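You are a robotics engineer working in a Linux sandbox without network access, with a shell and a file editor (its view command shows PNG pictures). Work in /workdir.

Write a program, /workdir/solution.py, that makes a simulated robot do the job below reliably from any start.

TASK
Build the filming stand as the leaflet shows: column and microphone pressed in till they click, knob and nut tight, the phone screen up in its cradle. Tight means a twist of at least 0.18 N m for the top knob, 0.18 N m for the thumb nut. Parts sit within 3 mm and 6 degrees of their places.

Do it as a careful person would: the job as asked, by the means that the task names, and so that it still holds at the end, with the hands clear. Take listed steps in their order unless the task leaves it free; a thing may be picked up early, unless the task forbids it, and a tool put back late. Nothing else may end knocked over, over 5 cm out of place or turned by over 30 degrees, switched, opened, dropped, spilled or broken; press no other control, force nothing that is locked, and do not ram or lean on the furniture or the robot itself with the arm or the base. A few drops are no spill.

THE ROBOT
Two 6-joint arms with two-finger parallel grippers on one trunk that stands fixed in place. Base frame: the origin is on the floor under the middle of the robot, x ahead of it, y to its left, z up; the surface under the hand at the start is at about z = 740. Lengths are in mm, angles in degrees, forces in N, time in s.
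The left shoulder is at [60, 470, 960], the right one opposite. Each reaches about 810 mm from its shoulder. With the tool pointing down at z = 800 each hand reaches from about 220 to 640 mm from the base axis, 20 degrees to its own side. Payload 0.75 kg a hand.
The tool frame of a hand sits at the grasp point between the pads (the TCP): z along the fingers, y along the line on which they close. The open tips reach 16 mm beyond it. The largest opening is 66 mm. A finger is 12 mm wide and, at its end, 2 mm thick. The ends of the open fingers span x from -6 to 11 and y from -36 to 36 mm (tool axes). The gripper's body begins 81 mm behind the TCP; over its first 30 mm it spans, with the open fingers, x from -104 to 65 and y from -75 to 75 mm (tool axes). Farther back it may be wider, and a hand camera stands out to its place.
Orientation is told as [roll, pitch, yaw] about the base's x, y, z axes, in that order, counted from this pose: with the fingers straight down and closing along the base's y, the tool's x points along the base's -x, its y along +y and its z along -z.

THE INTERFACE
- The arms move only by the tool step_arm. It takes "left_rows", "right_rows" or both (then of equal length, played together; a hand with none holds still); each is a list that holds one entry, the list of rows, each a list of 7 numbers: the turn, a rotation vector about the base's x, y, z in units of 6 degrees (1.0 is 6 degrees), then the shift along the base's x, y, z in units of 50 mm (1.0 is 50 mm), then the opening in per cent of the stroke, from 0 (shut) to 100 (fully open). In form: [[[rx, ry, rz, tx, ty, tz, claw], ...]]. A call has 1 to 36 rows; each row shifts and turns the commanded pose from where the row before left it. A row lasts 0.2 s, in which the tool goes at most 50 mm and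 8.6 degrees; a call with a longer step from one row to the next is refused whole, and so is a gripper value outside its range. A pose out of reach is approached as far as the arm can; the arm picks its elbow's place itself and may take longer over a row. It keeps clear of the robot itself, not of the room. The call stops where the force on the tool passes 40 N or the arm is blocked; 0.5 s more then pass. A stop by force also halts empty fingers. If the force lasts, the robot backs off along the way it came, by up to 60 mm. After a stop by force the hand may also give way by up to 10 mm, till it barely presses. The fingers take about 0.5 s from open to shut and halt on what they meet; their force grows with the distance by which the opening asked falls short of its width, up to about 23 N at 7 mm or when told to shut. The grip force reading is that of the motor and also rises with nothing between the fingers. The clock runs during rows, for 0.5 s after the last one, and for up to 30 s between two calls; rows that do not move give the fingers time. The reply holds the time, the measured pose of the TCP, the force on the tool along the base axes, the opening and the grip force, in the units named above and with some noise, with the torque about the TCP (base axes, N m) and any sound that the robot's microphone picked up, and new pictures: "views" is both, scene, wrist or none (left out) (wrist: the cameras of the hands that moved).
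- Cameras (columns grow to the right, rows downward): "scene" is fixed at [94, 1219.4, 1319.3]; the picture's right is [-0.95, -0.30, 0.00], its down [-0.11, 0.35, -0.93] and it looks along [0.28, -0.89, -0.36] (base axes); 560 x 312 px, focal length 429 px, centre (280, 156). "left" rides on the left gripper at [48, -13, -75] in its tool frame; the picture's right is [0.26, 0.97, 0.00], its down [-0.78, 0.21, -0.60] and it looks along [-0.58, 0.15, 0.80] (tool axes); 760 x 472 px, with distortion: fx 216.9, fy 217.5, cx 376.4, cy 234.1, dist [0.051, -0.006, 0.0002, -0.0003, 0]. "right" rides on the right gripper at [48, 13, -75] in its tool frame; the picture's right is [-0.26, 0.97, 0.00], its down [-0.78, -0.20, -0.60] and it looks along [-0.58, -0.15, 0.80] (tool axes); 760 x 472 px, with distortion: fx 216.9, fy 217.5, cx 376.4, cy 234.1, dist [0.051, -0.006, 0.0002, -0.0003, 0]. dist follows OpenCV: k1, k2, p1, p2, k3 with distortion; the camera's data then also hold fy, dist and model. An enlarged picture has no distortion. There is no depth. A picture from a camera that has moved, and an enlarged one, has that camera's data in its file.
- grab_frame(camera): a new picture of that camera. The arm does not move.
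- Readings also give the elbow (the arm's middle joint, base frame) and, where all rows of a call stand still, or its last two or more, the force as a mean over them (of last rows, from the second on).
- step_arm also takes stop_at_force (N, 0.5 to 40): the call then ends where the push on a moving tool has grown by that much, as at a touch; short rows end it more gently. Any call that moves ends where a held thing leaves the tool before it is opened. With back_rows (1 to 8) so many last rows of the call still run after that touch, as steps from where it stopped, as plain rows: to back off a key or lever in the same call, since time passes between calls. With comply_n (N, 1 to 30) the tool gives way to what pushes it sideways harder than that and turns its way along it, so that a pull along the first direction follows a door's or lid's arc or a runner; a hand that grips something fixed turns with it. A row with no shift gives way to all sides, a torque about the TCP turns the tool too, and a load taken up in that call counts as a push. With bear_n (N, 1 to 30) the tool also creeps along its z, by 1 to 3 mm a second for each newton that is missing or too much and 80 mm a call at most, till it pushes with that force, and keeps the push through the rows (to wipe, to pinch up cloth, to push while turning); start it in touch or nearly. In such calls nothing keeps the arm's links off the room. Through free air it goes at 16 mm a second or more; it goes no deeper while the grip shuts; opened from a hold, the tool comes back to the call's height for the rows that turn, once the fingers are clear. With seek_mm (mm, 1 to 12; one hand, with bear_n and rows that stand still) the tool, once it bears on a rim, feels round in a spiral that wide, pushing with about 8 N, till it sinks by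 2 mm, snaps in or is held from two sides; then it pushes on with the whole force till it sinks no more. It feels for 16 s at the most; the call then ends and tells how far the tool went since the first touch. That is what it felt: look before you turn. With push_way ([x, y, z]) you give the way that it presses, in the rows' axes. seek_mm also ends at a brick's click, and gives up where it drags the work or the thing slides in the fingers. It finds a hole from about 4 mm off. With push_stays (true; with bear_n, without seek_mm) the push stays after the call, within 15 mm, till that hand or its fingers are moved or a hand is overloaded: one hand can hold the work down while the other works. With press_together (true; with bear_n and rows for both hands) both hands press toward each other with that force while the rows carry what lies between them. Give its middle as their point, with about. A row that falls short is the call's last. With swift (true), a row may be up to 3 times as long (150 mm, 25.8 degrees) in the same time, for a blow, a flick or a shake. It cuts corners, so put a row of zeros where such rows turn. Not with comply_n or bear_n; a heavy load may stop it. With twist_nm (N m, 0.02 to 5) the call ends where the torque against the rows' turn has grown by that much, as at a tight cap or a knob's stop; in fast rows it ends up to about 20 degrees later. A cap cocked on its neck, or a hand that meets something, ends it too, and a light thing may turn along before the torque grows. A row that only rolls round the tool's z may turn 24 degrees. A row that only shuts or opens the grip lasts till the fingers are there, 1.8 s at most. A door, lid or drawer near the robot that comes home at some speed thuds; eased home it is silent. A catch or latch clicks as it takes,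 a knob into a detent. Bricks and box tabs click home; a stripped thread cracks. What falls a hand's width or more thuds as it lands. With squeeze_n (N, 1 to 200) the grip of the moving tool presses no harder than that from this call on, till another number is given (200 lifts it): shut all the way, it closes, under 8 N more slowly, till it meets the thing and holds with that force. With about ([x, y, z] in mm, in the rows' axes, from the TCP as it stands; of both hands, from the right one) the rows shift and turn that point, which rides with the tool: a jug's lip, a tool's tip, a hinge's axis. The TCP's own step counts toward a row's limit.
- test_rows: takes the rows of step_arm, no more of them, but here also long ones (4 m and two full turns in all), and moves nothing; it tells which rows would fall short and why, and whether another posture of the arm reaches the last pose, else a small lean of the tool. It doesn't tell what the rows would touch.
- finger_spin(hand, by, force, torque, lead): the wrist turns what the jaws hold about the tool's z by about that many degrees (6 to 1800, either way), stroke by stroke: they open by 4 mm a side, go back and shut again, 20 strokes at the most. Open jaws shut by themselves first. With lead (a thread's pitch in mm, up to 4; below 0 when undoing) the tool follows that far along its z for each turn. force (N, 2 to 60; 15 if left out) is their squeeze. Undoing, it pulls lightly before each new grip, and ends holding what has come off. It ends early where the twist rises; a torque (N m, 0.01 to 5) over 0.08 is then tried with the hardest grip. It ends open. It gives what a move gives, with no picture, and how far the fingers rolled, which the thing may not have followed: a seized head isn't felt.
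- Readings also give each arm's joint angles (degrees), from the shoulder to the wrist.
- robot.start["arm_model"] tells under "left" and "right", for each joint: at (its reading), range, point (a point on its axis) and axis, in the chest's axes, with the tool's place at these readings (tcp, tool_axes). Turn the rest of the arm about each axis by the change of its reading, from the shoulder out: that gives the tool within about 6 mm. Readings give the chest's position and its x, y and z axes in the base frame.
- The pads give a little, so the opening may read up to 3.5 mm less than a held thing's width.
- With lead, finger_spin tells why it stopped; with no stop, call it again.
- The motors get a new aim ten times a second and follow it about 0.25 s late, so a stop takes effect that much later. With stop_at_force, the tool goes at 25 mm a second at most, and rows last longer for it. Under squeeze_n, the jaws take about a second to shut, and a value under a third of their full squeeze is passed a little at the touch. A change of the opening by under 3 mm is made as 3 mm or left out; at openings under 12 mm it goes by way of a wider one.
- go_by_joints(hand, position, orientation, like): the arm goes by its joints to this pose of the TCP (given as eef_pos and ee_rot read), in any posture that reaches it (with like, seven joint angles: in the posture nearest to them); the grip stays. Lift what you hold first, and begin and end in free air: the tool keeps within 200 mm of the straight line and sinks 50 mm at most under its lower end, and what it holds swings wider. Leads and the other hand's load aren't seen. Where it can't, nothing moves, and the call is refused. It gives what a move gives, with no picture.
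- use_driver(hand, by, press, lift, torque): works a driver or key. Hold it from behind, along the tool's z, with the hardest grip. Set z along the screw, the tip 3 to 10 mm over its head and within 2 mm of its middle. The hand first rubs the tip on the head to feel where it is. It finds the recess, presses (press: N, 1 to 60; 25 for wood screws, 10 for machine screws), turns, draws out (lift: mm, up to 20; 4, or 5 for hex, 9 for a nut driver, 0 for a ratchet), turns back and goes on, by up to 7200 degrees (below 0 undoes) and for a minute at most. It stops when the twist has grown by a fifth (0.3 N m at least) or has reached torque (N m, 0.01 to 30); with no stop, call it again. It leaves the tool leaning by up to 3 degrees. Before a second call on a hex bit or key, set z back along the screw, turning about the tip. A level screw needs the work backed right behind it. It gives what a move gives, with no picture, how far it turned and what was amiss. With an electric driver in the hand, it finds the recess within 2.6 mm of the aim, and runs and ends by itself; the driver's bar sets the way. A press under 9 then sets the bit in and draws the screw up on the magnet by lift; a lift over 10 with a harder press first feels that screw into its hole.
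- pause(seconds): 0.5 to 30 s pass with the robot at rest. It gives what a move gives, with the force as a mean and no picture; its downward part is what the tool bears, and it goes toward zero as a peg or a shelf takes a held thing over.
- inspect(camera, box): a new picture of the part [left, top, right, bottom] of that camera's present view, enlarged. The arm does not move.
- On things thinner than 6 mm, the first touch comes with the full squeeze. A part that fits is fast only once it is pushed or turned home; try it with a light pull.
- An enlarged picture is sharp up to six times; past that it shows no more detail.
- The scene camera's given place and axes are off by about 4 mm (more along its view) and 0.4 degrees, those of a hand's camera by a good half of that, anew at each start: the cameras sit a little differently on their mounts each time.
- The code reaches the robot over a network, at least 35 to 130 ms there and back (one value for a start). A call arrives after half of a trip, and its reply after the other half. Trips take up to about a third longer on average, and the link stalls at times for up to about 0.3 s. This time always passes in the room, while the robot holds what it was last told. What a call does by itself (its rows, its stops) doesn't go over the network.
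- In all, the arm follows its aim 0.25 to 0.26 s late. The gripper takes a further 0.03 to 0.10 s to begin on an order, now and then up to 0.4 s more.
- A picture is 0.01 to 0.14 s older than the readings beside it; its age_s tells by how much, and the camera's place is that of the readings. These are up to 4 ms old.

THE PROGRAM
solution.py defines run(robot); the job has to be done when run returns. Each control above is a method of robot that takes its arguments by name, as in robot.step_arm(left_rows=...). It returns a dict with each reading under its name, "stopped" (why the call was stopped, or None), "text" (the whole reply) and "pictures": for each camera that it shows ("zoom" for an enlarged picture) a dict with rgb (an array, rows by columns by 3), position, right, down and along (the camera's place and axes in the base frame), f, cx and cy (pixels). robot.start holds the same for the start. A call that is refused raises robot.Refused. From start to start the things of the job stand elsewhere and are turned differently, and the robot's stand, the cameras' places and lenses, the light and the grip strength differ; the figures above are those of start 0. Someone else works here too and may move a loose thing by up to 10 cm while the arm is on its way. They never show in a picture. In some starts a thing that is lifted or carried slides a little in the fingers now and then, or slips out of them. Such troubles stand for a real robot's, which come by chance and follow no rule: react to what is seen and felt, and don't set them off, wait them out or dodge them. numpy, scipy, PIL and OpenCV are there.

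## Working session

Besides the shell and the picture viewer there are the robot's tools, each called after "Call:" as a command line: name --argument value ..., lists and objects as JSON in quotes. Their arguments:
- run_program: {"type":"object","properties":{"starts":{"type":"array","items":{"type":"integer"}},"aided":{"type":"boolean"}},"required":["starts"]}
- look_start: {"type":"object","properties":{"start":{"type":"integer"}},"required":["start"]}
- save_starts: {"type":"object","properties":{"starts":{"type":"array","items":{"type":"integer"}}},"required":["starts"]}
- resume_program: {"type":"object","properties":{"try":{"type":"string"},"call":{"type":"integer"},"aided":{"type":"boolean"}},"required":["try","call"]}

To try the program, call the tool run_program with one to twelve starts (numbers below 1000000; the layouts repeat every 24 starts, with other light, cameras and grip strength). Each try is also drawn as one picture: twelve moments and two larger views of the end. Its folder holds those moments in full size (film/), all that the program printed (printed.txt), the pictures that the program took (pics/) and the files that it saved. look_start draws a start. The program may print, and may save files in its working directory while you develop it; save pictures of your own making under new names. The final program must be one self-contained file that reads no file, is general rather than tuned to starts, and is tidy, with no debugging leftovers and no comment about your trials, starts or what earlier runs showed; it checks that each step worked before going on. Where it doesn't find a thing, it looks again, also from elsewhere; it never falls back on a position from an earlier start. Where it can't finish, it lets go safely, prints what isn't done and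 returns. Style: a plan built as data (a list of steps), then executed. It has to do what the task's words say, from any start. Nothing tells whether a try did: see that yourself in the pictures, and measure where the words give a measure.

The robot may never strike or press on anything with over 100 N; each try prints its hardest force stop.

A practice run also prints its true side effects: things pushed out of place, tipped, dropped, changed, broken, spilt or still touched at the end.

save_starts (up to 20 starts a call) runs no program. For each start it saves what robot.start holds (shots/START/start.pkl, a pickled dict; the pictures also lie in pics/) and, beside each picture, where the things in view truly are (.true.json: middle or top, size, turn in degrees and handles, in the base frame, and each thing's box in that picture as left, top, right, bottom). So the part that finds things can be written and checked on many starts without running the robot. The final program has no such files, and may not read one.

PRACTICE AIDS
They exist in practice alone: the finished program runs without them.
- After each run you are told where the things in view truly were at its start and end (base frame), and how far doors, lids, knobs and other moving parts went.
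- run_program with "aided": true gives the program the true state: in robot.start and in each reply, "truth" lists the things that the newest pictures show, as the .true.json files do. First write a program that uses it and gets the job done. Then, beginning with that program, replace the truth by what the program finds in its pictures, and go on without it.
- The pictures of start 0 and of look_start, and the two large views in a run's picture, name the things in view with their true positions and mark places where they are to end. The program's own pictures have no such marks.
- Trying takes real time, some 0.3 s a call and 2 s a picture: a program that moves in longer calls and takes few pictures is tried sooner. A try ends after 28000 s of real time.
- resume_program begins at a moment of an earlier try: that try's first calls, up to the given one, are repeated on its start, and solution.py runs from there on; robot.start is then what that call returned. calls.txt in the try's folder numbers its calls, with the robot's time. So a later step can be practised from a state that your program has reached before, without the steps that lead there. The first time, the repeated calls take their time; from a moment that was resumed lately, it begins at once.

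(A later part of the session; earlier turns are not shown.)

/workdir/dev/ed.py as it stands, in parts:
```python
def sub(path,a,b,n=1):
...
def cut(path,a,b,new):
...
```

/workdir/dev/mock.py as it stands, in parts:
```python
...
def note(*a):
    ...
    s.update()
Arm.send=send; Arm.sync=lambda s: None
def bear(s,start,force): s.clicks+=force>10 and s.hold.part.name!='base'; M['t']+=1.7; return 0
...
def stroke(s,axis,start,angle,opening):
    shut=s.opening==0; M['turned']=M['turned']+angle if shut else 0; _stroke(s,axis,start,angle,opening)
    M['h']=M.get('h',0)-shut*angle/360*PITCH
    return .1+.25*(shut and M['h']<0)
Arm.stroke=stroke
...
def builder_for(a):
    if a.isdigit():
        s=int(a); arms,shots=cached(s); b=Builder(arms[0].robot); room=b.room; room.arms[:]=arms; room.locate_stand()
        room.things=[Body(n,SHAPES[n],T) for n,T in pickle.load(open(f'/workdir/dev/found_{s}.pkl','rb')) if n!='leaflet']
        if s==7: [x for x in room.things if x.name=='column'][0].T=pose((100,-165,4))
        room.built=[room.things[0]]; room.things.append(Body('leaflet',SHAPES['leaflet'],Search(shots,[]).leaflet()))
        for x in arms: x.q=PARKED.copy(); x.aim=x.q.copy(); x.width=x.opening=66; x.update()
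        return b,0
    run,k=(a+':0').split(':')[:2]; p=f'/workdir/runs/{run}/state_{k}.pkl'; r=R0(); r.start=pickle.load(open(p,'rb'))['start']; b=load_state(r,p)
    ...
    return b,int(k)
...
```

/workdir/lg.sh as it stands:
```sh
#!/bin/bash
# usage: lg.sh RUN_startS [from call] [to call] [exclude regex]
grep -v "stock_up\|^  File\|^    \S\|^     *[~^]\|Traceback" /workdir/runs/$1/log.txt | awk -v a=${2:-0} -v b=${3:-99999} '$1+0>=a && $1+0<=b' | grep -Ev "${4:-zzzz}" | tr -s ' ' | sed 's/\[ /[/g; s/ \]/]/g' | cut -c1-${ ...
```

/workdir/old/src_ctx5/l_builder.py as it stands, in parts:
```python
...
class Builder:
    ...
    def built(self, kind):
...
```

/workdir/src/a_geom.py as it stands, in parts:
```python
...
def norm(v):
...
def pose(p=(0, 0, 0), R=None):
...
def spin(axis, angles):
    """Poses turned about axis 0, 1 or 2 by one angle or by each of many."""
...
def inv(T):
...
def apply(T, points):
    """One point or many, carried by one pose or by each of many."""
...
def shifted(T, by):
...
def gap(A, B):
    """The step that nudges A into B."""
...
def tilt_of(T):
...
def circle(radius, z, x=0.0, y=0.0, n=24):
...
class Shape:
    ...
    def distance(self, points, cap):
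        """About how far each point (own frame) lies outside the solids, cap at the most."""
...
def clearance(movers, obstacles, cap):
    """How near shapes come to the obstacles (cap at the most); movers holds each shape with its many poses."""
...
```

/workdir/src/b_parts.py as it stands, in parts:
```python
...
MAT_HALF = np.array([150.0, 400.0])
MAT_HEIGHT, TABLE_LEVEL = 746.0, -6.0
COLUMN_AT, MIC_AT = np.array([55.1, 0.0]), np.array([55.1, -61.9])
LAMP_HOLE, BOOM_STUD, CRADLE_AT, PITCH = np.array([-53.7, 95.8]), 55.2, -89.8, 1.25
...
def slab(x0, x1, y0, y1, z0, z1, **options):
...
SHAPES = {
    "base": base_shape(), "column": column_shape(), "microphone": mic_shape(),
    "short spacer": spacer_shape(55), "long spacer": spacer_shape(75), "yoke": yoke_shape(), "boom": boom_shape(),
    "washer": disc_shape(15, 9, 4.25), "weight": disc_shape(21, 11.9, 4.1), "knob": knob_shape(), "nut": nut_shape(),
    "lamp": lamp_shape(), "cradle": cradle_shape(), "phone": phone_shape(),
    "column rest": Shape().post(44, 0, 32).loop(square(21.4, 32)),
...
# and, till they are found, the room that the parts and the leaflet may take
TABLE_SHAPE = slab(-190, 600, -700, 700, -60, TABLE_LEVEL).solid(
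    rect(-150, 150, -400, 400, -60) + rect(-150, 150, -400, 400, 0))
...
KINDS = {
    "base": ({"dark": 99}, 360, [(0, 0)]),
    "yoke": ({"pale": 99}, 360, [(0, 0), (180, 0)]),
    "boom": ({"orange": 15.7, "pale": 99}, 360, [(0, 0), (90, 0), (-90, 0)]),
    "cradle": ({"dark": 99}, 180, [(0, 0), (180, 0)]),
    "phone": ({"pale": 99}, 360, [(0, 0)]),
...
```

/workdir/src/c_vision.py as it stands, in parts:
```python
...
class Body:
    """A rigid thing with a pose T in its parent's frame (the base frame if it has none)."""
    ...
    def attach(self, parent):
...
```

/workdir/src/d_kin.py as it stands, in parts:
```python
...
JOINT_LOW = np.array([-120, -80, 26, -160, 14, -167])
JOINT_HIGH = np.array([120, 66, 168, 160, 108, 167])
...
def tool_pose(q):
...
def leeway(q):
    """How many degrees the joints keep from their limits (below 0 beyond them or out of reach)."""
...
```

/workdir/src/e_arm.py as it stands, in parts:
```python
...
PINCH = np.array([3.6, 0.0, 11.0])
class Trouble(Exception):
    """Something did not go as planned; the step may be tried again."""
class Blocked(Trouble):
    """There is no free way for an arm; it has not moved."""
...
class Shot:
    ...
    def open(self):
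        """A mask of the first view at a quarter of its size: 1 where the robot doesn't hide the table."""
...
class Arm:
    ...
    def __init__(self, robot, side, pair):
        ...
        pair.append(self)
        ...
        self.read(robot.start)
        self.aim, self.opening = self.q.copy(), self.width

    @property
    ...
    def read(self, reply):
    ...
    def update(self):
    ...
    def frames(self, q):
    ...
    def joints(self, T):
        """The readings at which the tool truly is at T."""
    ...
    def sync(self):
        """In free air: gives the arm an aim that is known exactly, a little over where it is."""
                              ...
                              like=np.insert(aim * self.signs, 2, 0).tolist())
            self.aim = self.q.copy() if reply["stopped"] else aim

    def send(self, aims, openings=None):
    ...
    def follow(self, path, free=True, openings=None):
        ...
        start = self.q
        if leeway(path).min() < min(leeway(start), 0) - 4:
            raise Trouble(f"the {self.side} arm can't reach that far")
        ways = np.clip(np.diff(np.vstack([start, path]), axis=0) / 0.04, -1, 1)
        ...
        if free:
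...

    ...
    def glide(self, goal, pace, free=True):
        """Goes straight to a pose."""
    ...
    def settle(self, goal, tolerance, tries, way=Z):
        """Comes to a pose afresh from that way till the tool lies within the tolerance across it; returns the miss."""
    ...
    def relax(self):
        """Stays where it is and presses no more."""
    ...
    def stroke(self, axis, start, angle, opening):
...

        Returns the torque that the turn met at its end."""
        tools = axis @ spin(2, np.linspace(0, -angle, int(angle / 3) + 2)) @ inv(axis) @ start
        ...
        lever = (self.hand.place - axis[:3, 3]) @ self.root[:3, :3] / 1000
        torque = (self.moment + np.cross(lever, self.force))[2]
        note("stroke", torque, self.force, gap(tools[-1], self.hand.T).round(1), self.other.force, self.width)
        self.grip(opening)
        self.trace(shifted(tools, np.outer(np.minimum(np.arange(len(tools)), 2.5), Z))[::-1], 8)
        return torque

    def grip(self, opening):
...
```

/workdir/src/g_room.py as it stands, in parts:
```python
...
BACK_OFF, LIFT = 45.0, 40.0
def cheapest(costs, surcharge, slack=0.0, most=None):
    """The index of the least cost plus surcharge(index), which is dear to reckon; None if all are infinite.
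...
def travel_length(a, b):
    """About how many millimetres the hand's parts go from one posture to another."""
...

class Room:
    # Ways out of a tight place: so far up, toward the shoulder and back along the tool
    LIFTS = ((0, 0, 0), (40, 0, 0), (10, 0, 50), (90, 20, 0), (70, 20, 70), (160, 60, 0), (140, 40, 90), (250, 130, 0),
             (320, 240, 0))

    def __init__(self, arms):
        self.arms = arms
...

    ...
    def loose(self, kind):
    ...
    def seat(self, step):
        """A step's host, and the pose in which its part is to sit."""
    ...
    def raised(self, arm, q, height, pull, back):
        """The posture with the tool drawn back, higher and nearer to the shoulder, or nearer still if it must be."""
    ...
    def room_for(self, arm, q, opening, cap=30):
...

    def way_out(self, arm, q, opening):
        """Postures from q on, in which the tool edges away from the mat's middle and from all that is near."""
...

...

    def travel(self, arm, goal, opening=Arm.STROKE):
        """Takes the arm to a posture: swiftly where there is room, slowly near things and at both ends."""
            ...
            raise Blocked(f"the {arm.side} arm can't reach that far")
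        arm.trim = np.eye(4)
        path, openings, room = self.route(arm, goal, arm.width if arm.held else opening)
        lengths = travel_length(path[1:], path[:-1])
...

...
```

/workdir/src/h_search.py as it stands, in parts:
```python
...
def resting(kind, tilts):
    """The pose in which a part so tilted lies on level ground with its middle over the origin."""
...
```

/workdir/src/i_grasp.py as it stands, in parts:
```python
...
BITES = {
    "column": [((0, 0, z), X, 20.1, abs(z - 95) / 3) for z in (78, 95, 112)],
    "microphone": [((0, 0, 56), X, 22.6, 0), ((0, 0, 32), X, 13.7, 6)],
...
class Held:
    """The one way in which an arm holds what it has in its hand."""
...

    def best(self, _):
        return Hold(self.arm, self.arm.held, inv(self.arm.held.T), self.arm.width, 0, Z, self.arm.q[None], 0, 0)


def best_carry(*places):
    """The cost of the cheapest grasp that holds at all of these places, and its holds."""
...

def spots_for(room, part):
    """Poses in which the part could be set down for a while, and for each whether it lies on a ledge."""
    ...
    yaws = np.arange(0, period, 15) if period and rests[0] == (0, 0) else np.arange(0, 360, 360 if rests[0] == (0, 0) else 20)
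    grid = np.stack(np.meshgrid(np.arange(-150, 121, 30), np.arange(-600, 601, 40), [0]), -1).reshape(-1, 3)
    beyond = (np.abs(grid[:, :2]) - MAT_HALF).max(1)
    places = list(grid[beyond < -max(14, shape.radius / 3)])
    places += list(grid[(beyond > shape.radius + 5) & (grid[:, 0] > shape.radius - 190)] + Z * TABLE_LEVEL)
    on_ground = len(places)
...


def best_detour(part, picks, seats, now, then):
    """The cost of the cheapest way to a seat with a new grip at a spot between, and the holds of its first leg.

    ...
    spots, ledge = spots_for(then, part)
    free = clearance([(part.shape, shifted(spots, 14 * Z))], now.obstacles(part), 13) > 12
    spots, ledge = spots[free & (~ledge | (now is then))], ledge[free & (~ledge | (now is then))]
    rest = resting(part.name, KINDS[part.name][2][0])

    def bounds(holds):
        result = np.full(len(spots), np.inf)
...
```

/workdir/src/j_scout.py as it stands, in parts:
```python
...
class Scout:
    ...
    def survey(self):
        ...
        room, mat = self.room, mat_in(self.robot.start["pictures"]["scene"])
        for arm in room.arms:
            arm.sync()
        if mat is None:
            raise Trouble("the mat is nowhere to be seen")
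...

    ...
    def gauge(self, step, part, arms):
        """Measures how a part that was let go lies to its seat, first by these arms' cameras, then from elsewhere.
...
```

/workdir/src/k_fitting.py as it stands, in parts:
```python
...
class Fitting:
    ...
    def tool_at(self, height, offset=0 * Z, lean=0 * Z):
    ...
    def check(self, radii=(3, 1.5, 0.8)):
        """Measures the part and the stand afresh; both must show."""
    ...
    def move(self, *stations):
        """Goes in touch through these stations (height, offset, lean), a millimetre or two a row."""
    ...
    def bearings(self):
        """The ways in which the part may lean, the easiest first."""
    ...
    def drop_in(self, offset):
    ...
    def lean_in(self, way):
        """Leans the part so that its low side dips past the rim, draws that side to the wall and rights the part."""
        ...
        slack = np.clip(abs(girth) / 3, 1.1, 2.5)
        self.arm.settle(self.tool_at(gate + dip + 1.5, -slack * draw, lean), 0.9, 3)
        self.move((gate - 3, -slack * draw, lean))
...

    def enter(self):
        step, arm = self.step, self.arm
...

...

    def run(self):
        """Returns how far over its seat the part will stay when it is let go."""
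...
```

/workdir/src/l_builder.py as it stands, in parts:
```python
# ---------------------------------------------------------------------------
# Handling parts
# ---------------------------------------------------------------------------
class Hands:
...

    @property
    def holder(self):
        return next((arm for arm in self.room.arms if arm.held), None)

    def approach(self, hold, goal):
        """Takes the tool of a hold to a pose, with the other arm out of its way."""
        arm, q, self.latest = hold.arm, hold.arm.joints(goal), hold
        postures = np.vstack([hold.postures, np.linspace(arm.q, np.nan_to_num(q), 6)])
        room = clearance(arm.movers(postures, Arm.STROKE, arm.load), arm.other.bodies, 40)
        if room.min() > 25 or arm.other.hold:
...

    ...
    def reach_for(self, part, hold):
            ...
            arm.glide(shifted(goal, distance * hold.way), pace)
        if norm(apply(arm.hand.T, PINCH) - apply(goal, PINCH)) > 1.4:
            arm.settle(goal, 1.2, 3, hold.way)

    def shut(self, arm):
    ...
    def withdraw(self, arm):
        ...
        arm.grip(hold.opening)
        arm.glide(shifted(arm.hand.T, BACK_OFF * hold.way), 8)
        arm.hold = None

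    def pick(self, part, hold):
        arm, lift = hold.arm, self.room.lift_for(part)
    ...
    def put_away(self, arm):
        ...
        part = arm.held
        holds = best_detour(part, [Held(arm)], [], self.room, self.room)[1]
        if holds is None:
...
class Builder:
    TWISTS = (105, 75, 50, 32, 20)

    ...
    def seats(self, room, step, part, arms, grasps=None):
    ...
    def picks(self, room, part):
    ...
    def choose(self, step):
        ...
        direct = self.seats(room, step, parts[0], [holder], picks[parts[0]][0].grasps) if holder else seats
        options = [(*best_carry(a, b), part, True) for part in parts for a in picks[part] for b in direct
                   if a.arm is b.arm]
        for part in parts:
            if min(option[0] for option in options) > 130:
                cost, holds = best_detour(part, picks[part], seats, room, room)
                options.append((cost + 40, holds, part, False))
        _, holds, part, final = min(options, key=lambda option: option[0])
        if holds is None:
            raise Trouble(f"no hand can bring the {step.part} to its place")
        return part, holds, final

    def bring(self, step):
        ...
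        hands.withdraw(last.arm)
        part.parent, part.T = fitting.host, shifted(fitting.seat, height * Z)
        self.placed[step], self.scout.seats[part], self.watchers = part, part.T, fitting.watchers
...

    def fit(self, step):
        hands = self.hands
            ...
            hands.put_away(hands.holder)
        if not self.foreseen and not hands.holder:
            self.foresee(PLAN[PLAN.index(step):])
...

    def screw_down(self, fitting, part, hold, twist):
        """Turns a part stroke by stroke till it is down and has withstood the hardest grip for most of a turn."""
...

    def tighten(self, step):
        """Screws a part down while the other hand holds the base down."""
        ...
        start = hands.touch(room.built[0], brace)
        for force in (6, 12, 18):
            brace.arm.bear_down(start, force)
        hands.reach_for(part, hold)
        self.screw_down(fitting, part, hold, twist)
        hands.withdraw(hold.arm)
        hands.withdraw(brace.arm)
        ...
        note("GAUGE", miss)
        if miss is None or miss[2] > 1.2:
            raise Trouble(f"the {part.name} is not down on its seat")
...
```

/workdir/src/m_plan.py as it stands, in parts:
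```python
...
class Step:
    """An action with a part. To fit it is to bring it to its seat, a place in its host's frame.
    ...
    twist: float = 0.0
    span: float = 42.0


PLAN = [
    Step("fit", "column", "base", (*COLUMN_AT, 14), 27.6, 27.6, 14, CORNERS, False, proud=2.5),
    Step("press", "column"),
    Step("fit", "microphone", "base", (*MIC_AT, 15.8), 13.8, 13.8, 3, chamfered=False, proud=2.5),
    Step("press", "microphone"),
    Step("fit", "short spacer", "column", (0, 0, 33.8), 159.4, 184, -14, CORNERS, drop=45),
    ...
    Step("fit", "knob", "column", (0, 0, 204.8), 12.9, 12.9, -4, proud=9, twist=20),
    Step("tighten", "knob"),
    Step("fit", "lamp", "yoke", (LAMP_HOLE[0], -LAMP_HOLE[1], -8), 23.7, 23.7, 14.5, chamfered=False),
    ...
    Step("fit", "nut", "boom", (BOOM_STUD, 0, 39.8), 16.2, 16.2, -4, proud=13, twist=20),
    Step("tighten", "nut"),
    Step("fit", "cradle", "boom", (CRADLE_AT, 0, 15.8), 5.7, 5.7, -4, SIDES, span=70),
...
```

```bash
cd /workdir && cat > dev/p9.py <<'E'
exec(open('/workdir/dev/ed.py').read())
# ---- arm
sub('e_arm.py','''        self.aim, self.opening = self.q.copy(), self.width
''','''        self.aim, self.opening, self.astray = self.q.copy(), self.width, True
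''')
sub('e_arm.py','''            self.aim = self.q.copy() if reply["stopped"] else aim
''','''            self.astray = bool(reply["stopped"])
            self.aim = self.q.copy() if self.astray else aim
''')
sub('e_arm.py','''                self.aim = self.q.copy()
                raise Trouble(f"the {self.side} arm was stopped''','''                self.aim, self.astray = self.q.copy(), True
                raise Trouble(f"the {self.side} arm was stopped''')
sub('e_arm.py','''        if leeway(path).min() < min(leeway(start), 0) - 4:
            raise Trouble(''','''        if leeway(path).min() < min(leeway(start), 0) - 4:
            raise Blocked(''')
sub('e_arm.py','''        Returns the torque that the turn met at its end."""''','''        Returns the torque that the turn met at its end, and how far the tool was then pulled aside."""''')
sub('e_arm.py','''        torque = (self.moment + np.cross(lever, self.force))[2]
''','''        torque, aside = (self.moment + np.cross(lever, self.force))[2], gap(tools[-1], self.hand.T)[:2]
''')
sub('e_arm.py','''        return torque
''','''        return torque, aside
''')

# ---- router
cut('g_room.py','''    # Ways out of a tight place''','''    def __init__(self, arms):''','''    # Ways out of a tight place: so far up, toward the shoulder and back along the tool
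    LIFTS = ((0, 0, 0), (40, 0, 0), (10, 0, 50), (90, 0, 0), (70, 20, 70), (160, 0, 0), (160, 60, 0), (140, 40, 90),
             (250, 130, 0), (320, 240, 0))

''')
sub('g_room.py','''class Room:
''','''def exposure(places):
    """The cost of carrying a thing through these places, by how far it could fall and how near to the table's edge."""
    heights, inside = places[:, 2].clip(1), places[:, 0] - TABLE_FRONT
    return heights / 40 + 40 * np.clip(1 - (inside - 20) / (0.6 * heights), 0, 1)


class Room:
''')
cut('g_room.py','''    def way_out(self''','''    def travel(self''','''    def way_out(self, arm, q, is_free):
        """Postures from q on, found by groping at random, to one from which the arm can rise freely."""
        ways, latest = [[q]], [q]
        for aim in np.random.default_rng(0).uniform(JOINT_LOW, JOINT_HIGH, (500, 6)):
            if latest and is_free(latest[-1], self.raised(arm, latest[-1], *self.LIFTS[-2])):
                return latest
            way = ways[travel_length(np.array([way[-1] for way in ways]), aim).argmin()]
            step = way[-1] + (aim - way[-1]) * 40 / travel_length(aim, way[-1])
            latest = way + [step] if is_free(way[-1], step) else []
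            ways += [latest] * bool(latest)
        return [q]

    def route(self, arm, goal, opening):
        """A way from the arm's posture to the goal, lifted at either end as far as need be; the fingers change to
        the opening on its middle leg. Returns its postures, and the opening and the room in each."""
        ends = ((arm.q, arm.width), (goal, opening))
        allowances = [(q, self.room_for(arm, q, width)[0] - 1.5) for q, width in ends]

        @cache
        def leg(a, b, openings, least=6.5):
            """Near an end that is tight itself, less than the least room will do."""
            path = np.linspace(a, b, int(travel_length(np.array(a), b) / 22) + 2)
            room = np.min([self.room_for(arm, path, each) for each in set(openings)], 0)
            needed = np.min([start + travel_length(path, q) / 10 for q, start in allowances], 0).clip(None, least)
            costs = 0.25 * (30 - room) ** 2 + (exposure(arm.frames(path)[-1][:, :3, 3]) if arm.held else 0)
            return path, np.full(len(path), openings[-1]), room, costs[1:].sum() if all(room >= needed) else np.inf

        def legs(out, into):
            stations = [tuple(q) for q in out + into]
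            openings = [arm.width] * len(out) + [opening] * len(into)
            return map(leg, stations, stations[1:], zip(openings, openings[1:]))

        def danger(i):
            total = 0
            for *_, cost in legs(*routes[i]):
                total += cost
                if total == np.inf:
                    break
            return total

        def escape(q, width, least):
            return self.way_out(arm, q, lambda a, b: leg(tuple(a), tuple(b), (width,), least)[-1] < np.inf)

        for least in (None, 14, 6.5):
            first, last = (escape(*end, least) if least else [end[0]] for end in ends)
            lifted = [[self.raised(arm, way[-1], *lift) for lift in self.LIFTS] for way in (first, last)]
            routes = [([*first, a], [b, *last[::-1]]) for a in lifted[0] for b in lifted[1]]
            choice = cheapest([travel_length(np.diff(a + b, axis=0), 0).sum() for a, b in routes], danger, 40)
            if choice is not None:
                return map(np.concatenate, list(zip(*legs(*routes[choice])))[:3])
        raise Blocked(f"there is no free way for the {arm.side} arm")

''')
sub('g_room.py','''        arm.trim = np.eye(4)
        path,''','''        if arm.astray:
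            arm.sync()
        arm.trim = np.eye(4)
        path,''')
sub('b_parts.py','MAT_HEIGHT, TABLE_LEVEL = 746.0, -6.0','MAT_HEIGHT, TABLE_LEVEL, TABLE_FRONT = 746.0, -6.0, -190.0')
sub('b_parts.py','slab(-190, 600,','slab(TABLE_FRONT, 600,')
sub('j_scout.py','''        for arm in room.arms:
            arm.sync()
        if mat is None:''','''        if mat is None:''')

# ---- grasps and detours
sub('i_grasp.py','for z in (78, 95, 112)]','for z in (45, 60, 78, 95, 112, 128, 142)]')
cut('i_grasp.py','def spots_for(','''    grid = np.stack''','''def spots_for(room, part, tilts):
    """Poses in which the part could be set down so tilted for a while, and for each whether it lies on a ledge."""
    shape, period, rest = part.shape, KINDS[part.name][1], resting(part.name, tilts)
    yaws = np.arange(0, 360, 20) if any(tilts) else np.arange(0, period or 1, 15)
''')
sub('i_grasp.py','(grid[:, 0] > shape.radius - 190)','(grid[:, 0] > TABLE_FRONT + shape.radius)')
cut('i_grasp.py','def best_detour(','''    free = clearance([(part.shape, shifted(spots, 14 * Z))], now''','''def best_detour(part, picks, seats, now, then, any_way_up=False):
    """The cost of the cheapest way to a seat with a new grip at a spot between, and the holds of its first leg.

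    now and then: the room as it is, and as it will be for the second leg."""
    usual, *others = KINDS[part.name][2]
    others.sort(key=lambda tilts: abs(tilt_of(resting(part.name, tilts)) - tilt_of(part.world)))
    for tilts in [usual] + others * any_way_up:
        cost, holds = detour(part, tilts, picks, seats, now, then)
        if holds:
            break
    return cost, holds


def detour(part, tilts, picks, seats, now, then):
    """The best detour on which the part is set down so tilted."""
    (spots, ledge), rest = spots_for(then, part, tilts), resting(part.name, tilts)
''')
sub('i_grasp.py','''    rest = resting(part.name, KINDS[part.name][2][0])

''','''
''')
sub('i_grasp.py','''    def best(self, _):
''','''    @property
    def is_firm(self):
        """Whether enough of both pads lies on the part."""
        part, pad = self.arm.held, np.array([(x, 0, z) for x in (0, 2.4, 4.8, 7.2) for z in range(-5, 16, 2)])
        pads = [apply(inv(part.T), pad + side * (self.arm.width / 2 - 2) * Y) for side in (-1, 1)]
        return all((part.shape.distance(points, 1) < 0).sum() > 4 for points in pads)

    def best(self, _):
''')

# ---- fitting
cut('k_fitting.py','''    def enter(self):''','''    def run(self):''','''    def rock(self, level, reach, lean, twist=0.0):
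        """Bears down toward a height while going round in a small circle, leaning outward and twisting to and fro."""
        stations = [(level, reach * way, lean * np.cross(Z, way) + (-1) ** i * twist * Z)
                    for i, way in enumerate(circle(1, 0, n=4))]
        self.move(*stations, (level,))

    def enter(self):
        """Gets the part past its gate, now straight and now leaning, and rocks it where it all but goes in."""
        step, arm = self.step, self.arm
        ways = self.bearings()
        for attempt in range(9):
            if attempt:
                arm.glide(self.tool_at(step.gate + 6), 4, free=False)
                self.check()
            with suppress(Blocked):
                if ways and (attempt % 3 != 0 if step.chamfered else attempt % 3 != 2):
                    way = ways.pop(0)
                    self.lean_in(way)
                    ways.append(way)
                else:
                    way = None
                    self.drop_in(0.25 * np.sqrt(attempt) * spin(2, 137.5 * attempt)[:3, 0])
                note("enter", attempt, way, "sank", step.gate - self.height, self.miss)
                if -2.2 <= self.height - step.gate < 1.5:
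                    self.rock(step.gate - 6, 1.3, 0.8, 1.5)
                    note("enter", attempt, "rock", "sank", step.gate - self.height, self.miss)
            if self.height < step.gate - 2.2:
                return
        raise Trouble(f"the {step.part} doesn't go in")

    def slide(self):
        """Lowers the part to where it is let go, rocking it where it sticks."""
        end, stride, stalls = self.hold.drop + self.step.proud, 6.0, 0
        while self.height > end + 1 and stalls <= self.step.rocks:
            start = self.height
            level = max(start - stride, end - 3)
            if stride < 6:
                self.rock(level, 0.7, 0.6 + stalls / 5)
            else:
                self.arm.glide(self.tool_at(level), 5, free=False)
            note("slide", stride, level, self.miss)
            stuck = start - self.height < (start - level) / 2
            stride, stalls = (5.0, stalls + 1) if stuck else (min(2 * stride, 18), stalls)

''')
sub('k_fitting.py','''        self.arm.settle(self.tool_at(gate + dip + 1.5''','''        self.arm.glide(self.tool_at(gate + 8, 0 * Z, lean), 4)
        self.arm.settle(self.tool_at(gate + dip + 1.5''')

# ---- builder
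sub('l_builder.py','''        if norm(apply(arm.hand.T, PINCH) - apply(goal, PINCH)) > 1.4:
            arm.settle(goal, 1.2, 3, hold.way)
''','''        if norm(apply(arm.hand.T, PINCH) - apply(goal, PINCH)) > 1.4 and norm(arm.settle(goal, 1.2, 3, hold.way)) > 4:
            raise Trouble(f"the fingers don't get round the {part.name}")
''')
sub('l_builder.py','''        arm.glide(shifted(arm.hand.T, BACK_OFF * hold.way), 8)
        arm.hold = None
''','''        arm.glide(shifted(arm.hand.T, BACK_OFF * hold.way), 8)
        arm.relax()
        arm.hold = None
''')
sub('l_builder.py','best_detour(part, [Held(arm)], [], self.room, self.room)[1]','best_detour(part, [Held(arm)], [], self.room, self.room, True)[1]')
sub('l_builder.py','''# ---------------------------------------------------------------------------
# Carrying out the steps''','''class Screwing:
    """A part on its thread, with the open fingers round it."""
    SHORT_STROKES = (22, 30, 14)

    def __init__(self, hands, seat, part, hold, twist):
        self.hands, self.seat, self.part, self.hold, self.twist = hands, seat, part, hold, twist
        self.height, self.unwatched, self.aside = gap(seat, part.T)[2], 0.0, None
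        self.origin = self.place_by_readings()

    def place_by_readings(self):
        return tool_pose(self.hold.arm.joints(self.part.world @ self.hold.grasp))[:2, 3]

    def stroke(self, angle):
        part, hold = self.part, self.hold
        return hold.arm.stroke(part.world, part.world @ hold.grasp, min(angle, self.twist), hold.opening)

    def sight(self):
        part, hold = self.part, self.hold
        self.hands.sight(hold.arm, part, hold)
        note("drift", self.place_by_readings() - self.origin)
        if not norm(self.place_by_readings() - self.origin) < 9:
            raise Trouble(f"the stand gives way as the {part.name} is turned")
        hold.arm.glide(part.world @ hold.grasp, 4)
        self.height, self.unwatched, self.aside = gap(self.seat, part.T)[2], 0.0, None

    def turn(self, angle):
        """One stroke with the hardest grip; returns its torque. After two turns, or a stroke that pulls the hand
        aside unlike the one before, the part is looked at afresh."""
        self.hands.shut(self.hold.arm)
        before, (torque, self.aside) = self.aside, self.stroke(angle)
        self.height, self.unwatched = self.height - PITCH * angle / 360, self.unwatched + angle
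        self.part.T = self.hands.scout.seats[self.part] = shifted(self.seat, max(self.height, 0) * Z)
        if self.unwatched > 720 or (before is not None and norm(self.aside - before) > 3.5):
            self.sight()
        return torque

    def run_down(self):
        """Turns the part in long strokes till it is all but down."""
        torques = []
        while self.height > 0.8 and (len(torques) < 3 or torques[-1] < np.median(torques) + 0.12):
            if len(torques) * self.twist / 360 * PITCH > 20:
                raise Trouble(f"the {self.part.name} doesn't go down its thread")
            torques.append(self.turn(self.twist))
            note("screw", self.height, torques[-1] - np.median(torques))

    def pull_tight(self, least):
        """Turns on in short strokes till three have met well over the least twist. The longer the part holds against
        the fingers, the less over it need be. What the joints' friction shows in strokes with open fingers is left out."""
        self.sight()
        friction, twists = np.median([self.stroke(angle)[0] for angle in self.SHORT_STROKES]), np.zeros(0)
        while len(twists) < 90 and (twists > 0.1).sum() < 30:
            twists = np.append(twists, self.turn(self.SHORT_STROKES[len(twists) % 3]) - friction)
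            note("screw", self.height, twists[-1], "short")
            if (twists > least + max(0.08 - 0.004 * (twists > 0.1).sum(), 0)).sum() >= 3:
                return
        raise Trouble(f"the {self.part.name} doesn't get tight")


# ---------------------------------------------------------------------------
# Carrying out the steps''')
sub('l_builder.py','TWISTS = (105, 75, 50, 32, 20)','TWISTS = (75, 50, 32, 20)')
cut('l_builder.py','''    def screw_down(''','''    def tighten(''','')
sub('l_builder.py','''        for force in (6, 12, 18):''','''        for force in (7, 14, 21):''')
sub('l_builder.py','''        self.screw_down(fitting, part, hold, twist)
''','''        screwing = Screwing(hands, pose(fitting.seat), part, hold, twist)
        screwing.run_down()
        screwing.pull_tight(step.torque)
''')
sub('l_builder.py','miss is None or miss[2] > 1.2','miss is None or miss[2] > 2')
cut('l_builder.py','''        options = [(*best_carry(a, b), part, True)''','''        _, holds, part, final = min(''','''        options = [(*best_carry(a, b), part, True) for part in parts for a in picks[part] for b in direct
                   if a.arm is b.arm]
        if holder and not Held(holder).is_firm:
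            options = [(cost + 300, *rest) for cost, *rest in options]
        for part in parts:
            least = min(option[0] for option in options)
            if least > 130:
                cost, holds = best_detour(part, picks[part], seats, room, room, least == np.inf)
                options.append((cost + 40, holds, part, False))
''')
cut('l_builder.py','''        part.parent, part.T = fitting.host''','''    def fit(self, step):''','''        self.lodge(step, part, height, fitting.watchers)

    def lodge(self, step, part, height, watchers):
        """Notes that a part has been left so high over its seat, and which arms' cameras look at it."""
        part.parent, part.T = self.room.seat(step)[0], shifted(pose(step.seat), height * Z)
        self.placed[step], self.scout.seats[part], self.watchers = part, part.T, watchers
        self.room.built.append(part)

    def is_seated(self, step):
        """Checks the part that was let go in a step. If it doesn't sit right, it counts as loose again."""
        part = self.placed[step]
        miss = self.scout.gauge(step, part, self.watchers)
        note("GAUGE", step.part, miss)
        there = miss is not None and miss[2] > -3.5
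        if there and norm(miss[:2]) < 2.2 and miss[2] < step.proud + 2 and np.abs(miss[3:5]).max() < 4:
            self.scout.seats[part] = shifted(pose(step.seat), miss[2] * Z * (step.proud > 0))
            return True
        self.room.built.remove(self.placed.pop(step))
        part.attach(None)
        if not there:
            self.room.things.remove(part)
            raise Trouble(f"the {step.part} is not in its seat")
        return False

    def has_fallen_in(self, step):
        """Whether a part that is missing has dropped from the fingers into its seat."""
        due = sum(later.action == "fit" and later.part == step.part for later in PLAN[PLAN.index(step):])
        if step not in self.placed and len(self.room.loose(step.part)) < due:
            self.room.things.append(Body(step.part, SHAPES[step.part]))
            self.lodge(step, self.room.things[-1], step.proud, [])
            with suppress(Trouble):
                return self.is_seated(step)
        return False

''')
sub('l_builder.py','''        if not self.foreseen and not hands.holder:''','''        if not hands.holder and self.has_fallen_in(step):
            return
        if not self.foreseen and not hands.holder:''')
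sub('m_plan.py','''    span: float = 42.0
''','''    span: float = 42.0
    torque: float = 0.0
''')
sub('m_plan.py','Step("tighten", "knob")','Step("tighten", "knob", torque=0.18)')
sub('m_plan.py','Step("tighten", "nut")','Step("tighten", "nut", torque=0.18)')
sub('/workdir/dev/mock.py',"    return .1+.25*(shut and M['h']<0)","    return .1+.3*(shut and M['h']<0),np.zeros(2)")
sub('/workdir/dev/mock.py',"Arm.sync=lambda s: None","Arm.sync=lambda s: setattr(s,'astray',False)")
sub('/workdir/dev/mock.py',"x.width=x.opening=66; x.update()","x.width=x.opening=66; x.astray=False; x.update()",0)
E
python3 dev/p9.py && ./dv.sh 19 && cat build.sh dev/prep.py | head -30; cat dev/c2.py | head -20
```

```text
2723 solution.py
#!/bin/bash
# usage: build.sh [extra files]
cd /workdir; python3 - "$@" <<'PY'
import sys,glob
open('solution.py','w').write('\n\n'.join(open(f).read().rstrip('\n')+'\n' for f in sorted(glob.glob('src/*.py'))+sys.argv[1:]))
PY
python3 -m py_compile solution.py && wc -l solution.py
exec(open('/workdir/dev/cal1.py').read().split("if __name__")[0])
import re
def cached(s):
    f=f'/workdir/dev/cache_{s}.pkl'
    if not os.path.exists(f):
        arms,shots=load(s,False)
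        pickle.dump(([(a.told_root,a.errors,a.fixes) for a in arms],[(x.camera.T,0) for x in shots]),open(f,'wb'))
    A,S=pickle.load(open(f,'rb'))
    d=run_dir(s); R=pickle.load(open(d+'/rec.pkl','rb')); rob=FakeRobot(pickle.load(open(d+'/start.pkl','rb')))
    arms=[]; Arm(rob,'right',arms); Arm(rob,'left',arms); shots=[]
    for a,(r,e,fx) in zip(arms,A): a.told_root,a.errors,a.fixes=r,e,fx; a.calibrate()
    for f,z,(T,B) in zip(R[:20:2],R[1:20:2],S):
        a=[a for a in arms if a.side==f['side']][0]; a.q,a.width=f['q'],f['width']; a.other.q,a.other.width=f['oq'],f['owidth']; a.update(); a.other.update()
        shots.append(Shot(a,[view_of(f,None),view_of(z,None)])); shots[-1].camera.T=T
    return arms,shots
def true_parts(s):
    M=inv(true_mat(s)); out=[]
    for t in truth_things(s):
        n=NAMES[t['name']]; out.append((n,apply(M,t['centre']),t['yaw']+90,t['tilt']))
    return out
import sys,pickle,json,time,glob,os
for f in sorted(glob.glob('/workdir/src/*.py')): exec(compile(open(f).read(),f,'exec'))
from PIL import Image
def overlay(view,bodies,hiders,S=1,gamma=.7,flip=True):
    im=cv2.resize((255*(view.rgb/255.)**gamma).astype(np.uint8),None,fx=S,fy=S,interpolation=cv2.INTER_CUBIC)
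    for t in traces_of([view],bodies,hiders,1):
        uv=t.misses()[1]
        for q,m in zip(uv,t.matched()): cv2.circle(im,(int(((q[0]+.5)*S-.5)*16),int(((q[1]+.5)*S-.5)*16)),14,(0,255,0) if m else (255,0,0),-1,cv2.LINE_AA,4)
    return np.ascontiguousarray(im[::-1,::-1]) if flip else im
def tile(ims,cols,out='/workdir/dev/sheet.png',scale=1):
    h,w=max(i.shape[0] for i in ims),max(i.shape[1] for i in ims)
    W=np.zeros((h*((len(ims)+cols-1)//cols),w*cols,3),np.uint8)
    for i,im in enumerate(ims): W[(i//cols)*h:(i//cols)*h+im.shape[0],(i%cols)*w:(i%cols)*w+im.shape[1]]=im
    if scale!=1: W=cv2.resize(W,None,fx=scale,fy=scale,interpolation=cv2.INTER_AREA)
    Image.fromarray(W).save(out)
NAMES={'stand base':'base','square column':'column','microphone':'microphone','short spacer':'short spacer','long spacer':'long spacer','lamp yoke':'yoke','camera boom':'boom','thick washer':'washer','counterweight':'weight','top knob':'knob','thumb nut':'nut','spot lamp':'lamp','phone cradle':'cradle','phone':'phone'}
CENTRE={'base':(0,0,21),'column':(0,0,109),'microphone':(0,0,37),'short spacer':(0,0,27.5),'long spacer':(0,0,37.5),'yoke':(-29,0,8),'boom':(-20,0,28),'washer':(0,0,4.5),'weight':(0,0,6),'knob':(0,0,12),'nut':(0,0,8),'lamp':(0,0,23),'cradle':(0,0,7.5),'phone':(0,0,4.5)}
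def truth_things(s):
    seen={}
    for c in ('scene','left','right'):
```

```bash
cd /workdir && (OMP_NUM_THREADS=1 timeout 560 python3 dev/mock.py 031_start0 031_start1 031_start2 031_start3 031_start4 031_start5 > /tmp/m1.txt 2>&1 & OMP_NUM_THREADS=1 timeout 560 python3 dev/mock.py 031_start6 031_start7 031_start8 031_start9 031_start10 031_start13 > /tmp/m2.txt 2>&1; wait); cut -c1-150 /tmp/m1.txt /tmp/m2.txt
```

```text
Traceback (most recent call last):
  File "/workdir/dev/mock.py", line 61, in play
    for step in PLAN[k:int(os.environ.get('TO',99))]: b.carry_out(step)
                                                      ~~~~~~~~~~~^^^^^^
  File "/workdir/src/l_builder.py", line 214, in carry_out
    return getattr(self, step.action)(step)
           ~~~~~~~~~~~~~~~~~~~~~~~~~~^^^^^^
  File "/workdir/src/l_builder.py", line 354, in fit
    self.bring(step)
    ~~~~~~~~~~^^^^^^
  File "/workdir/src/l_builder.py", line 301, in bring
    part, (first, last), final = self.choose(step)
                                 ~~~~~~~~~~~^^^^^^
  File "/workdir/dev/mock.py", line 41, in choose
    t=time.time(); r=_choose(s,step); h=r[1]; c=h[0].cost+h[1].cost
                     ~~~~~~~^^^^^^^^
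  File "/workdir/src/l_builder.py", line 291, in choose
    cost, holds = best_detour(part, picks[part], seats, room, room, least == np.inf)
                  ~~~~~~~~~~~^^^^^^^^^^^^^^^^^^^^^^^^^^^^^^^^^^^^^^^^^^^^^^^^^^^^^^^
  File "/workdir/src/i_grasp.py", line 210, in best_detour
    for tilts in [usual] + others * any_way_up:
                           ~~~~~~~^~~~~~~~~~~~
TypeError: can't multiply sequence by non-int of type 'numpy.bool'
== 031_start0
    yoke [ 81. 323.  -0.] l0^ az-8 c0 | l0u az-5 c0 [0. 0. 9.] via [ 92. 567.  -6.] 2s
    boom [-12. 270.   0.] l5^ az84 c0 | l5^ az-105 c0 [0. 0. 9.] via [ -5. 261.  -0.] 2s
    TURN r50u az5 c26 75 l45^ az-10 c0 [-22.  20.  22.] 6.9
    lamp [ 120. -254.    0.] r42u az-24 c0 | r40u az50 c1 [-0.  0. 38.] via [-120.  120.    0.] 1s
    TURN r60u az10 c90 50 l45^ az-10 c0 [-22.  20.  22.] 10.2
    sim 1786 s, 997 calls, cpu 32 s
== 031_start1
    ASIDE long spacer 4.0 inf [120.   0.   0.]
    yoke [112. 262.   1.] l45u az-89 c11 | l45u az-75 c17 [ 0. 20.  9.] via [-45.   8.  12.] 2s
    boom [-12. 270.   0.] l6u az118 c3 | l5u az30 c6 [0. 0. 9.] via [-43. 210.  -0.] 3s
    TURN r15u az-5 c16 75 l45u az-30 c6 [-22.  55.  22.] 6.9
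    TURN r30u az-25 c46 75 l45u az-30 c6 [-22.  55.  22.] 10.2
    sim 1485 s, 921 calls, cpu 34 s
== 031_start2
    TURN r50u az15 c31 75 l30^ az10 c5 [-22. -20.  22.] 6.9
    lamp [ 118. -350.    0.] r40u az89 c0 | r40u az70 c12 [ 0.  0. 38.] via [-120.  120.    0.] 1s
    TURN l45u az-75 c56 75 r30^ az10 c11 [-22. -20.  22.] 10.2
    sim 1559 s, 888 calls, cpu 33 s
== 031_start3
    ASIDE long spacer 4.0 inf [120.   0.   0.]
    TURN r15u az5 c19 75 l45^ az-10 c2 [-22.  20.  22.] 6.9
    close travel left 2.8
    close travel left 2.8
    TURN r40u az-15 c52 75 l45^ az-10 c2 [-22.  20.  22.] 10.2
    sim 1486 s, 886 calls, cpu 39 s
== 031_start4
    ASIDE weight 9.5 91.7 [   0. -480.   -6.]
    boom [-12. 270.   0.] l25u az-89 c4 | l25u az-135 c8 [0. 0. 9.] via [-76. 174.  -0.] 3s
    TURN r30u az15 c23 75 l45^ az-10 c0 [-22.  20.  22.] 6.9
    TURN r45u az5 c57 75 l45^ az-10 c0 [-22.  20.  22.] 10.2
    sim 1489 s, 899 calls, cpu 42 s
== 031_start5
    column [  98. -311.   18.] r36u az66 c24 | r38u az100 c3 [ 0.  0. 60.] via [ -54. -107.   27.] 2s
    sim 201 s, 134 calls, cpu 7 s
Traceback (most recent call last):
  File "/workdir/dev/mock.py", line 61, in play
    for step in PLAN[k:int(os.environ.get('TO',99))]: b.carry_out(step)
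                                                      ~~~~~~~~~~~^^^^^^
  File "/workdir/src/l_builder.py", line 214, in carry_out
    return getattr(self, step.action)(step)
           ~~~~~~~~~~~~~~~~~~~~~~~~~~^^^^^^
  File "/workdir/src/l_builder.py", line 354, in fit
    self.bring(step)
    ~~~~~~~~~~^^^^^^
  File "/workdir/src/l_builder.py", line 301, in bring
    part, (first, last), final = self.choose(step)
                                 ~~~~~~~~~~~^^^^^^
  File "/workdir/dev/mock.py", line 41, in choose
    t=time.time(); r=_choose(s,step); h=r[1]; c=h[0].cost+h[1].cost
                     ~~~~~~~^^^^^^^^
  File "/workdir/src/l_builder.py", line 291, in choose
    cost, holds = best_detour(part, picks[part], seats, room, room, least == np.inf)
                  ~~~~~~~~~~~^^^^^^^^^^^^^^^^^^^^^^^^^^^^^^^^^^^^^^^^^^^^^^^^^^^^^^^
  File "/workdir/src/i_grasp.py", line 210, in best_detour
    for tilts in [usual] + others * any_way_up:
                           ~~~~~~~^~~~~~~~~~~~
TypeError: can't multiply sequence by non-int of type 'numpy.bool'
== 031_start6
    ASIDE long spacer 10.9 inf [120.  80.   0.]
    boom [-15. 220.   0.] l15u az85 c3 | l15u az-75 c3 [0. 0. 9.] via [  5. 261.  -0.] 3s
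    TURN r45u az5 c23 75 l45^ az-10 c0 [-22.  20.  22.] 6.9
    lamp [  87. -393.    0.] r40^ az91 c0 | r40^ az40 c12 [ 0.  0. 38.] via [-60. 120.   0.] 2s
    TURN r50u az5 c67 75 l45^ az-10 c0 [-22.  20.  22.] 10.2
    sim 1626 s, 924 calls, cpu 41 s
== 031_start7
    ASIDE short spacer 10.0 inf [-30. 120.   0.]
    yoke [157. 269.   0.] l36u az6 c7 | l35u az-90 c8 [-25.  96.   9.] via [-90. 131.   0.] 1s
    long spacer [-86. 284.   0.] l20u az93 c4 | l20u az-150 c4 [ 0.  0. 38.] via [-120.  200.    0.] 3s
    boom [  2. 344.  -1.] l25^ az-77 c14 | l25^ az-135 c6 [0. 0. 9.] via [-76. 174.  -0.] 2s
    TURN r35u az5 c22 75 l60u az-30 c0 [-58.  20.  22.] 6.9
    TURN r45u az-0 c41 50 l60u az-30 c0 [-58.  20.  22.] 10.2
    cradle [-130.  382.   -0.] l55u az-79 c44 | l55u az-90 c17 [-0.  0.  8.]  0s
    sim 1675 s, 1014 calls, cpu 34 s
== 031_start8
    ASIDE long spacer 6.2 inf [120. 480.  -6.]
    boom [-12. 270.   0.] l5^ az85 c0 | l5^ az-105 c0 [0. 0. 9.] via [ 25. 261.  -0.] 2s
    TURN r50u az5 c26 75 l45^ az-10 c0 [-22.  20.  22.] 6.9
    lamp [  69. -229.    0.] r40^ az89 c0 | r40^ az40 c1 [ 0.  0. 38.] via [-120.  120.    0.] 1s
    TURN l55u az-70 c69 50 r45^ az10 c0 [-22. -20.  22.] 10.2
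    sim 1732 s, 998 calls, cpu 34 s
== 031_start9
    TURN r30u az15 c21 75 l30^ az10 c5 [-22. -20.  22.] 6.9
    lamp [ 131. -395.    1.] r64u az86 c0 | r65u az-0 c77 [ 0.  0. 38.]  1s
    TURN l40u az-85 c52 75 r45^ az10 c4 [-22.  20.  22.] 10.2
    sim 1468 s, 870 calls, cpu 38 s
== 031_start10
    ASIDE long spacer 28.7 inf [120. 480.  -6.]
    TURN l35u az-85 c22 75 r45^ az10 c0 [-22.  20.  22.] 6.9
    lamp [ -68. -304.    0.] r20u az88 c0 | r20u az60 c8 [ 0.  0. 38.] via [ -30. -120.    0.] 3s
    TURN l50u az-85 c68 75 r45^ az10 c0 [-22.  20.  22.] 10.2
    sim 1552 s, 904 calls, cpu 34 s
== 031_start13
    yoke [ 74. 253.  -0.] l25^ az-89 c34 | l25^ az75 c10 [0. 0. 9.] via [ 88. 553.  -6.] 1s
    boom [-11. 270.  -0.] l15u az86 c6 | l15u az45 c3 [0. 0. 9.] via [-16. 254.  -0.] 2s
    TURN l55u az-70 c24 50 r45^ az10 c0 [-22. -20.  22.] 6.9
    lamp [ 137. -222.    0.] r46^ az45 c2 | r45^ az70 c11 [ 0.  0. 38.] via [-120.  120.    0.] 1s
    sim 1017 s, 602 calls, cpu 20 s
```

```bash
cd /workdir && cat dev/x15.py | head -30; W=220 ./lg.sh 031_start9 | grep -n -B3 -A2 "TROUBLE there is no free" | head -30; grep stock_up runs/031_start13/log.txt | tail -1 | cut -c1-600; grep stock_up runs/031_start10/log.txt | cut -c1-400 | head -3; W=200 ./lg.sh 031_start10 | head -20
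```

```text
import sys,os; sys.path.insert(0,'dev')
from st import *
np.set_printoptions(precision=1,suppress=True,linewidth=200)
run='031_start9'; b=state(run,13); S=sends(run); room=b.room
R,L=room.arms
r=[r for r in S if r['call']==708][0]; print([ (x['call'],x['q'],x['who']) for x in S if x['side']=='right' and 670<x['call']<709], r['q0'])
q=[x for x in S if x['side']=='right' and x['call']<701][-1]['q']
L.q=PARKED.copy(); L.update(); R.q=q; R.width=66; R.update()
for (name,m) in zip(('palm','f1','f2','forearm'),R.movers(q,66)):
    print(name,min((clearance([m],[x],60)[0],x.name) for x in room.obstacles()+L.bodies))
print(R.hand.place,R.hand.T[:3,:3])
for tight in (0,1):
    way=room.way_out(R,q,66) if tight else [q]
    print([R.frames(w)[-1][:3,3].round() for w in way])
    for lift in room.LIFTS:
        a=room.raised(R,way[-1],*lift); p1=np.linspace(way[-1],a,15); p2=np.linspace(a,PARKED,30)
        print(lift,a,room.room_for(R,p1,66).min().round(),room.room_for(R,p2,66).min().round())
399- 700 1418 GAUGE lamp [-0.19 -0.2 0.36 0.14 0. -0.]
400- 700 1418 STATE 13 real 2766
401- 700 1418 choose ===== weight [-1. -228. 0.] r50u az102 c9 | r50u az7 c0 [0. 0. 9.] True
402: 700 1418 TROUBLE there is no free way for the right arm
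403: 701 1424 TROUBLE there is no free way for the right arm
404: 703 1426 TROUBLE there is no free way for the right arm
405: 703 1426 TROUBLE there is no free way for the right arm
406: 703 1426 TROUBLE there is no free way for the right arm
407: 703 1426 TROUBLE there is no free way for the right arm
408: 703 1426 TROUBLE there is no free way for the right arm
409: 703 1426 TROUBLE there is no free way for the right arm
410: 703 1426 TROUBLE there is no free way for the right arm
411- 740 1498 rss 399
412- 740 1498 choose ===== weight [-2. -229. -0.] r50u az137 c14 | r50u az7 c0 [0. 0. 9.] True
1051  2086 seek stock_up 0 leafl[193  60   0] base[-13   0   0] colum[42  0 16] micro[ 42 -62  17] short[42  0 49] yoke[ 42   0 104] long [ 42   0 121] boom[ 42   0 196] washe[ 41   0 211] knob[ 42  -1 220] lamp[-15 -94  96] cradl[-121  406   -1] phone[ -89 -200   12] colum[ 101 -165    0] lamp[  87 -365   13] micro[ -89 -365    1] weigh[  15 -168    0] weigh[  11 -230    0] nut[-126 -298    0]
  34    56 seek stock_up 0 leafl[237 -80   0] base[-15   0   0] yoke[142 321   0] boom[-12 270   0] cradl[-105  204    0] phone[ -90 -200   12] colum[ 100 -165    0] colum[ 85 -69  16] lamp[   5 -237    0] lamp[ -68 -304    0] long [105  37   0] short[129  85   0] micro[ -90 -365    1] micro[  61 -348    5] weigh[ -46 -374    0] weigh[-147 -313    0] knob[ 104 -310    0] washe[  46 -310    0] nut[
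  85   171 seek stock_up 0 leafl[237 -80   0] base[-15   0   0] yoke[142 321   1] boom[-12 270   0] cradl[-105  204    0] phone[ -90 -200   11] colum[ 100 -165    0] colum[ 85 -69  16] lamp[   5 -237    0] lamp[ -68 -304    0] long [123 481  -6] short[129  85   1] micro[ -90 -365    1] micro[  62 -348    5] weigh[ -46 -374    0] weigh[-147 -313    0] knob[ 104 -310    0] washe[  46 -310    0] nut[
 119   251 seek stock_up 0 leafl[237 -80   0] base[-15   0   0] yoke[142 321   1] boom[-11 270   0] cradl[-105  204    0] phone[ -90 -200   11] colum[ 100 -165    0] colum[ 85 -69  16] lamp[   4 -237    0] lamp[ -68 -304    1] long [123 481  -6] short[130  85   0] micro[ -90 -365    1] micro[  61 -348    5] weigh[ -46 -374    0] weigh[-147 -313    0] knob[ 104 -310    0] washe[  46 -310    0] nut[
 34 56 rss 354
 34 56 survey [7.4 -3.2 2.7 -0. -0.2 0.4 0.1 0. 0.4 -0. -1.7 -3.5 2.5 1. -2.1 -0. 0. -0.] [9.9 -2.3 -0.3 -0. 0.2 0.6 0.2 -0.1 -0.2 -1.3 1.7 -3.6 -3.1 1.2 0.2 0.1 0.1 -0.]
 34 56 STATE 0 real 111
 34 56 ASIDE long spacer 28.73 inf [120. 480. -6.]
 36 88 fit001 look_at x1 long s 0.97/374 | long s[-0.8 0.2 0. 0.2 -0.1 -1.1]
 40 94 grip 0 29.00
 42 96 fit002 look_at_load x1 long s 1.00/255 | long s[0.1 0.6 -0.4 -0.4 1. 0.1]
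 44 102 fit003 look_at_load x1 long s 0.96/248 | 
 48 107 grip 49.60 50.00
 50 109 fit004 look_at x1 long s 0.96/285 | long s[2.1 0.5 0.6 0.4 -0.2 -0.3]
 50 109 TROUBLE no hand can bring the column to its place
 85 171 rss 403
 85 171 TROUBLE no hand can bring the column to its place
 119 251 rss 453
 119 251 TROUBLE no hand can bring the column to its place
 153 330 rss 453
 153 330 TROUBLE no hand can bring the column to its place
 187 408 rss 453
 187 408 TROUBLE no hand can bring the column to its place
 222 488 rss 453
```

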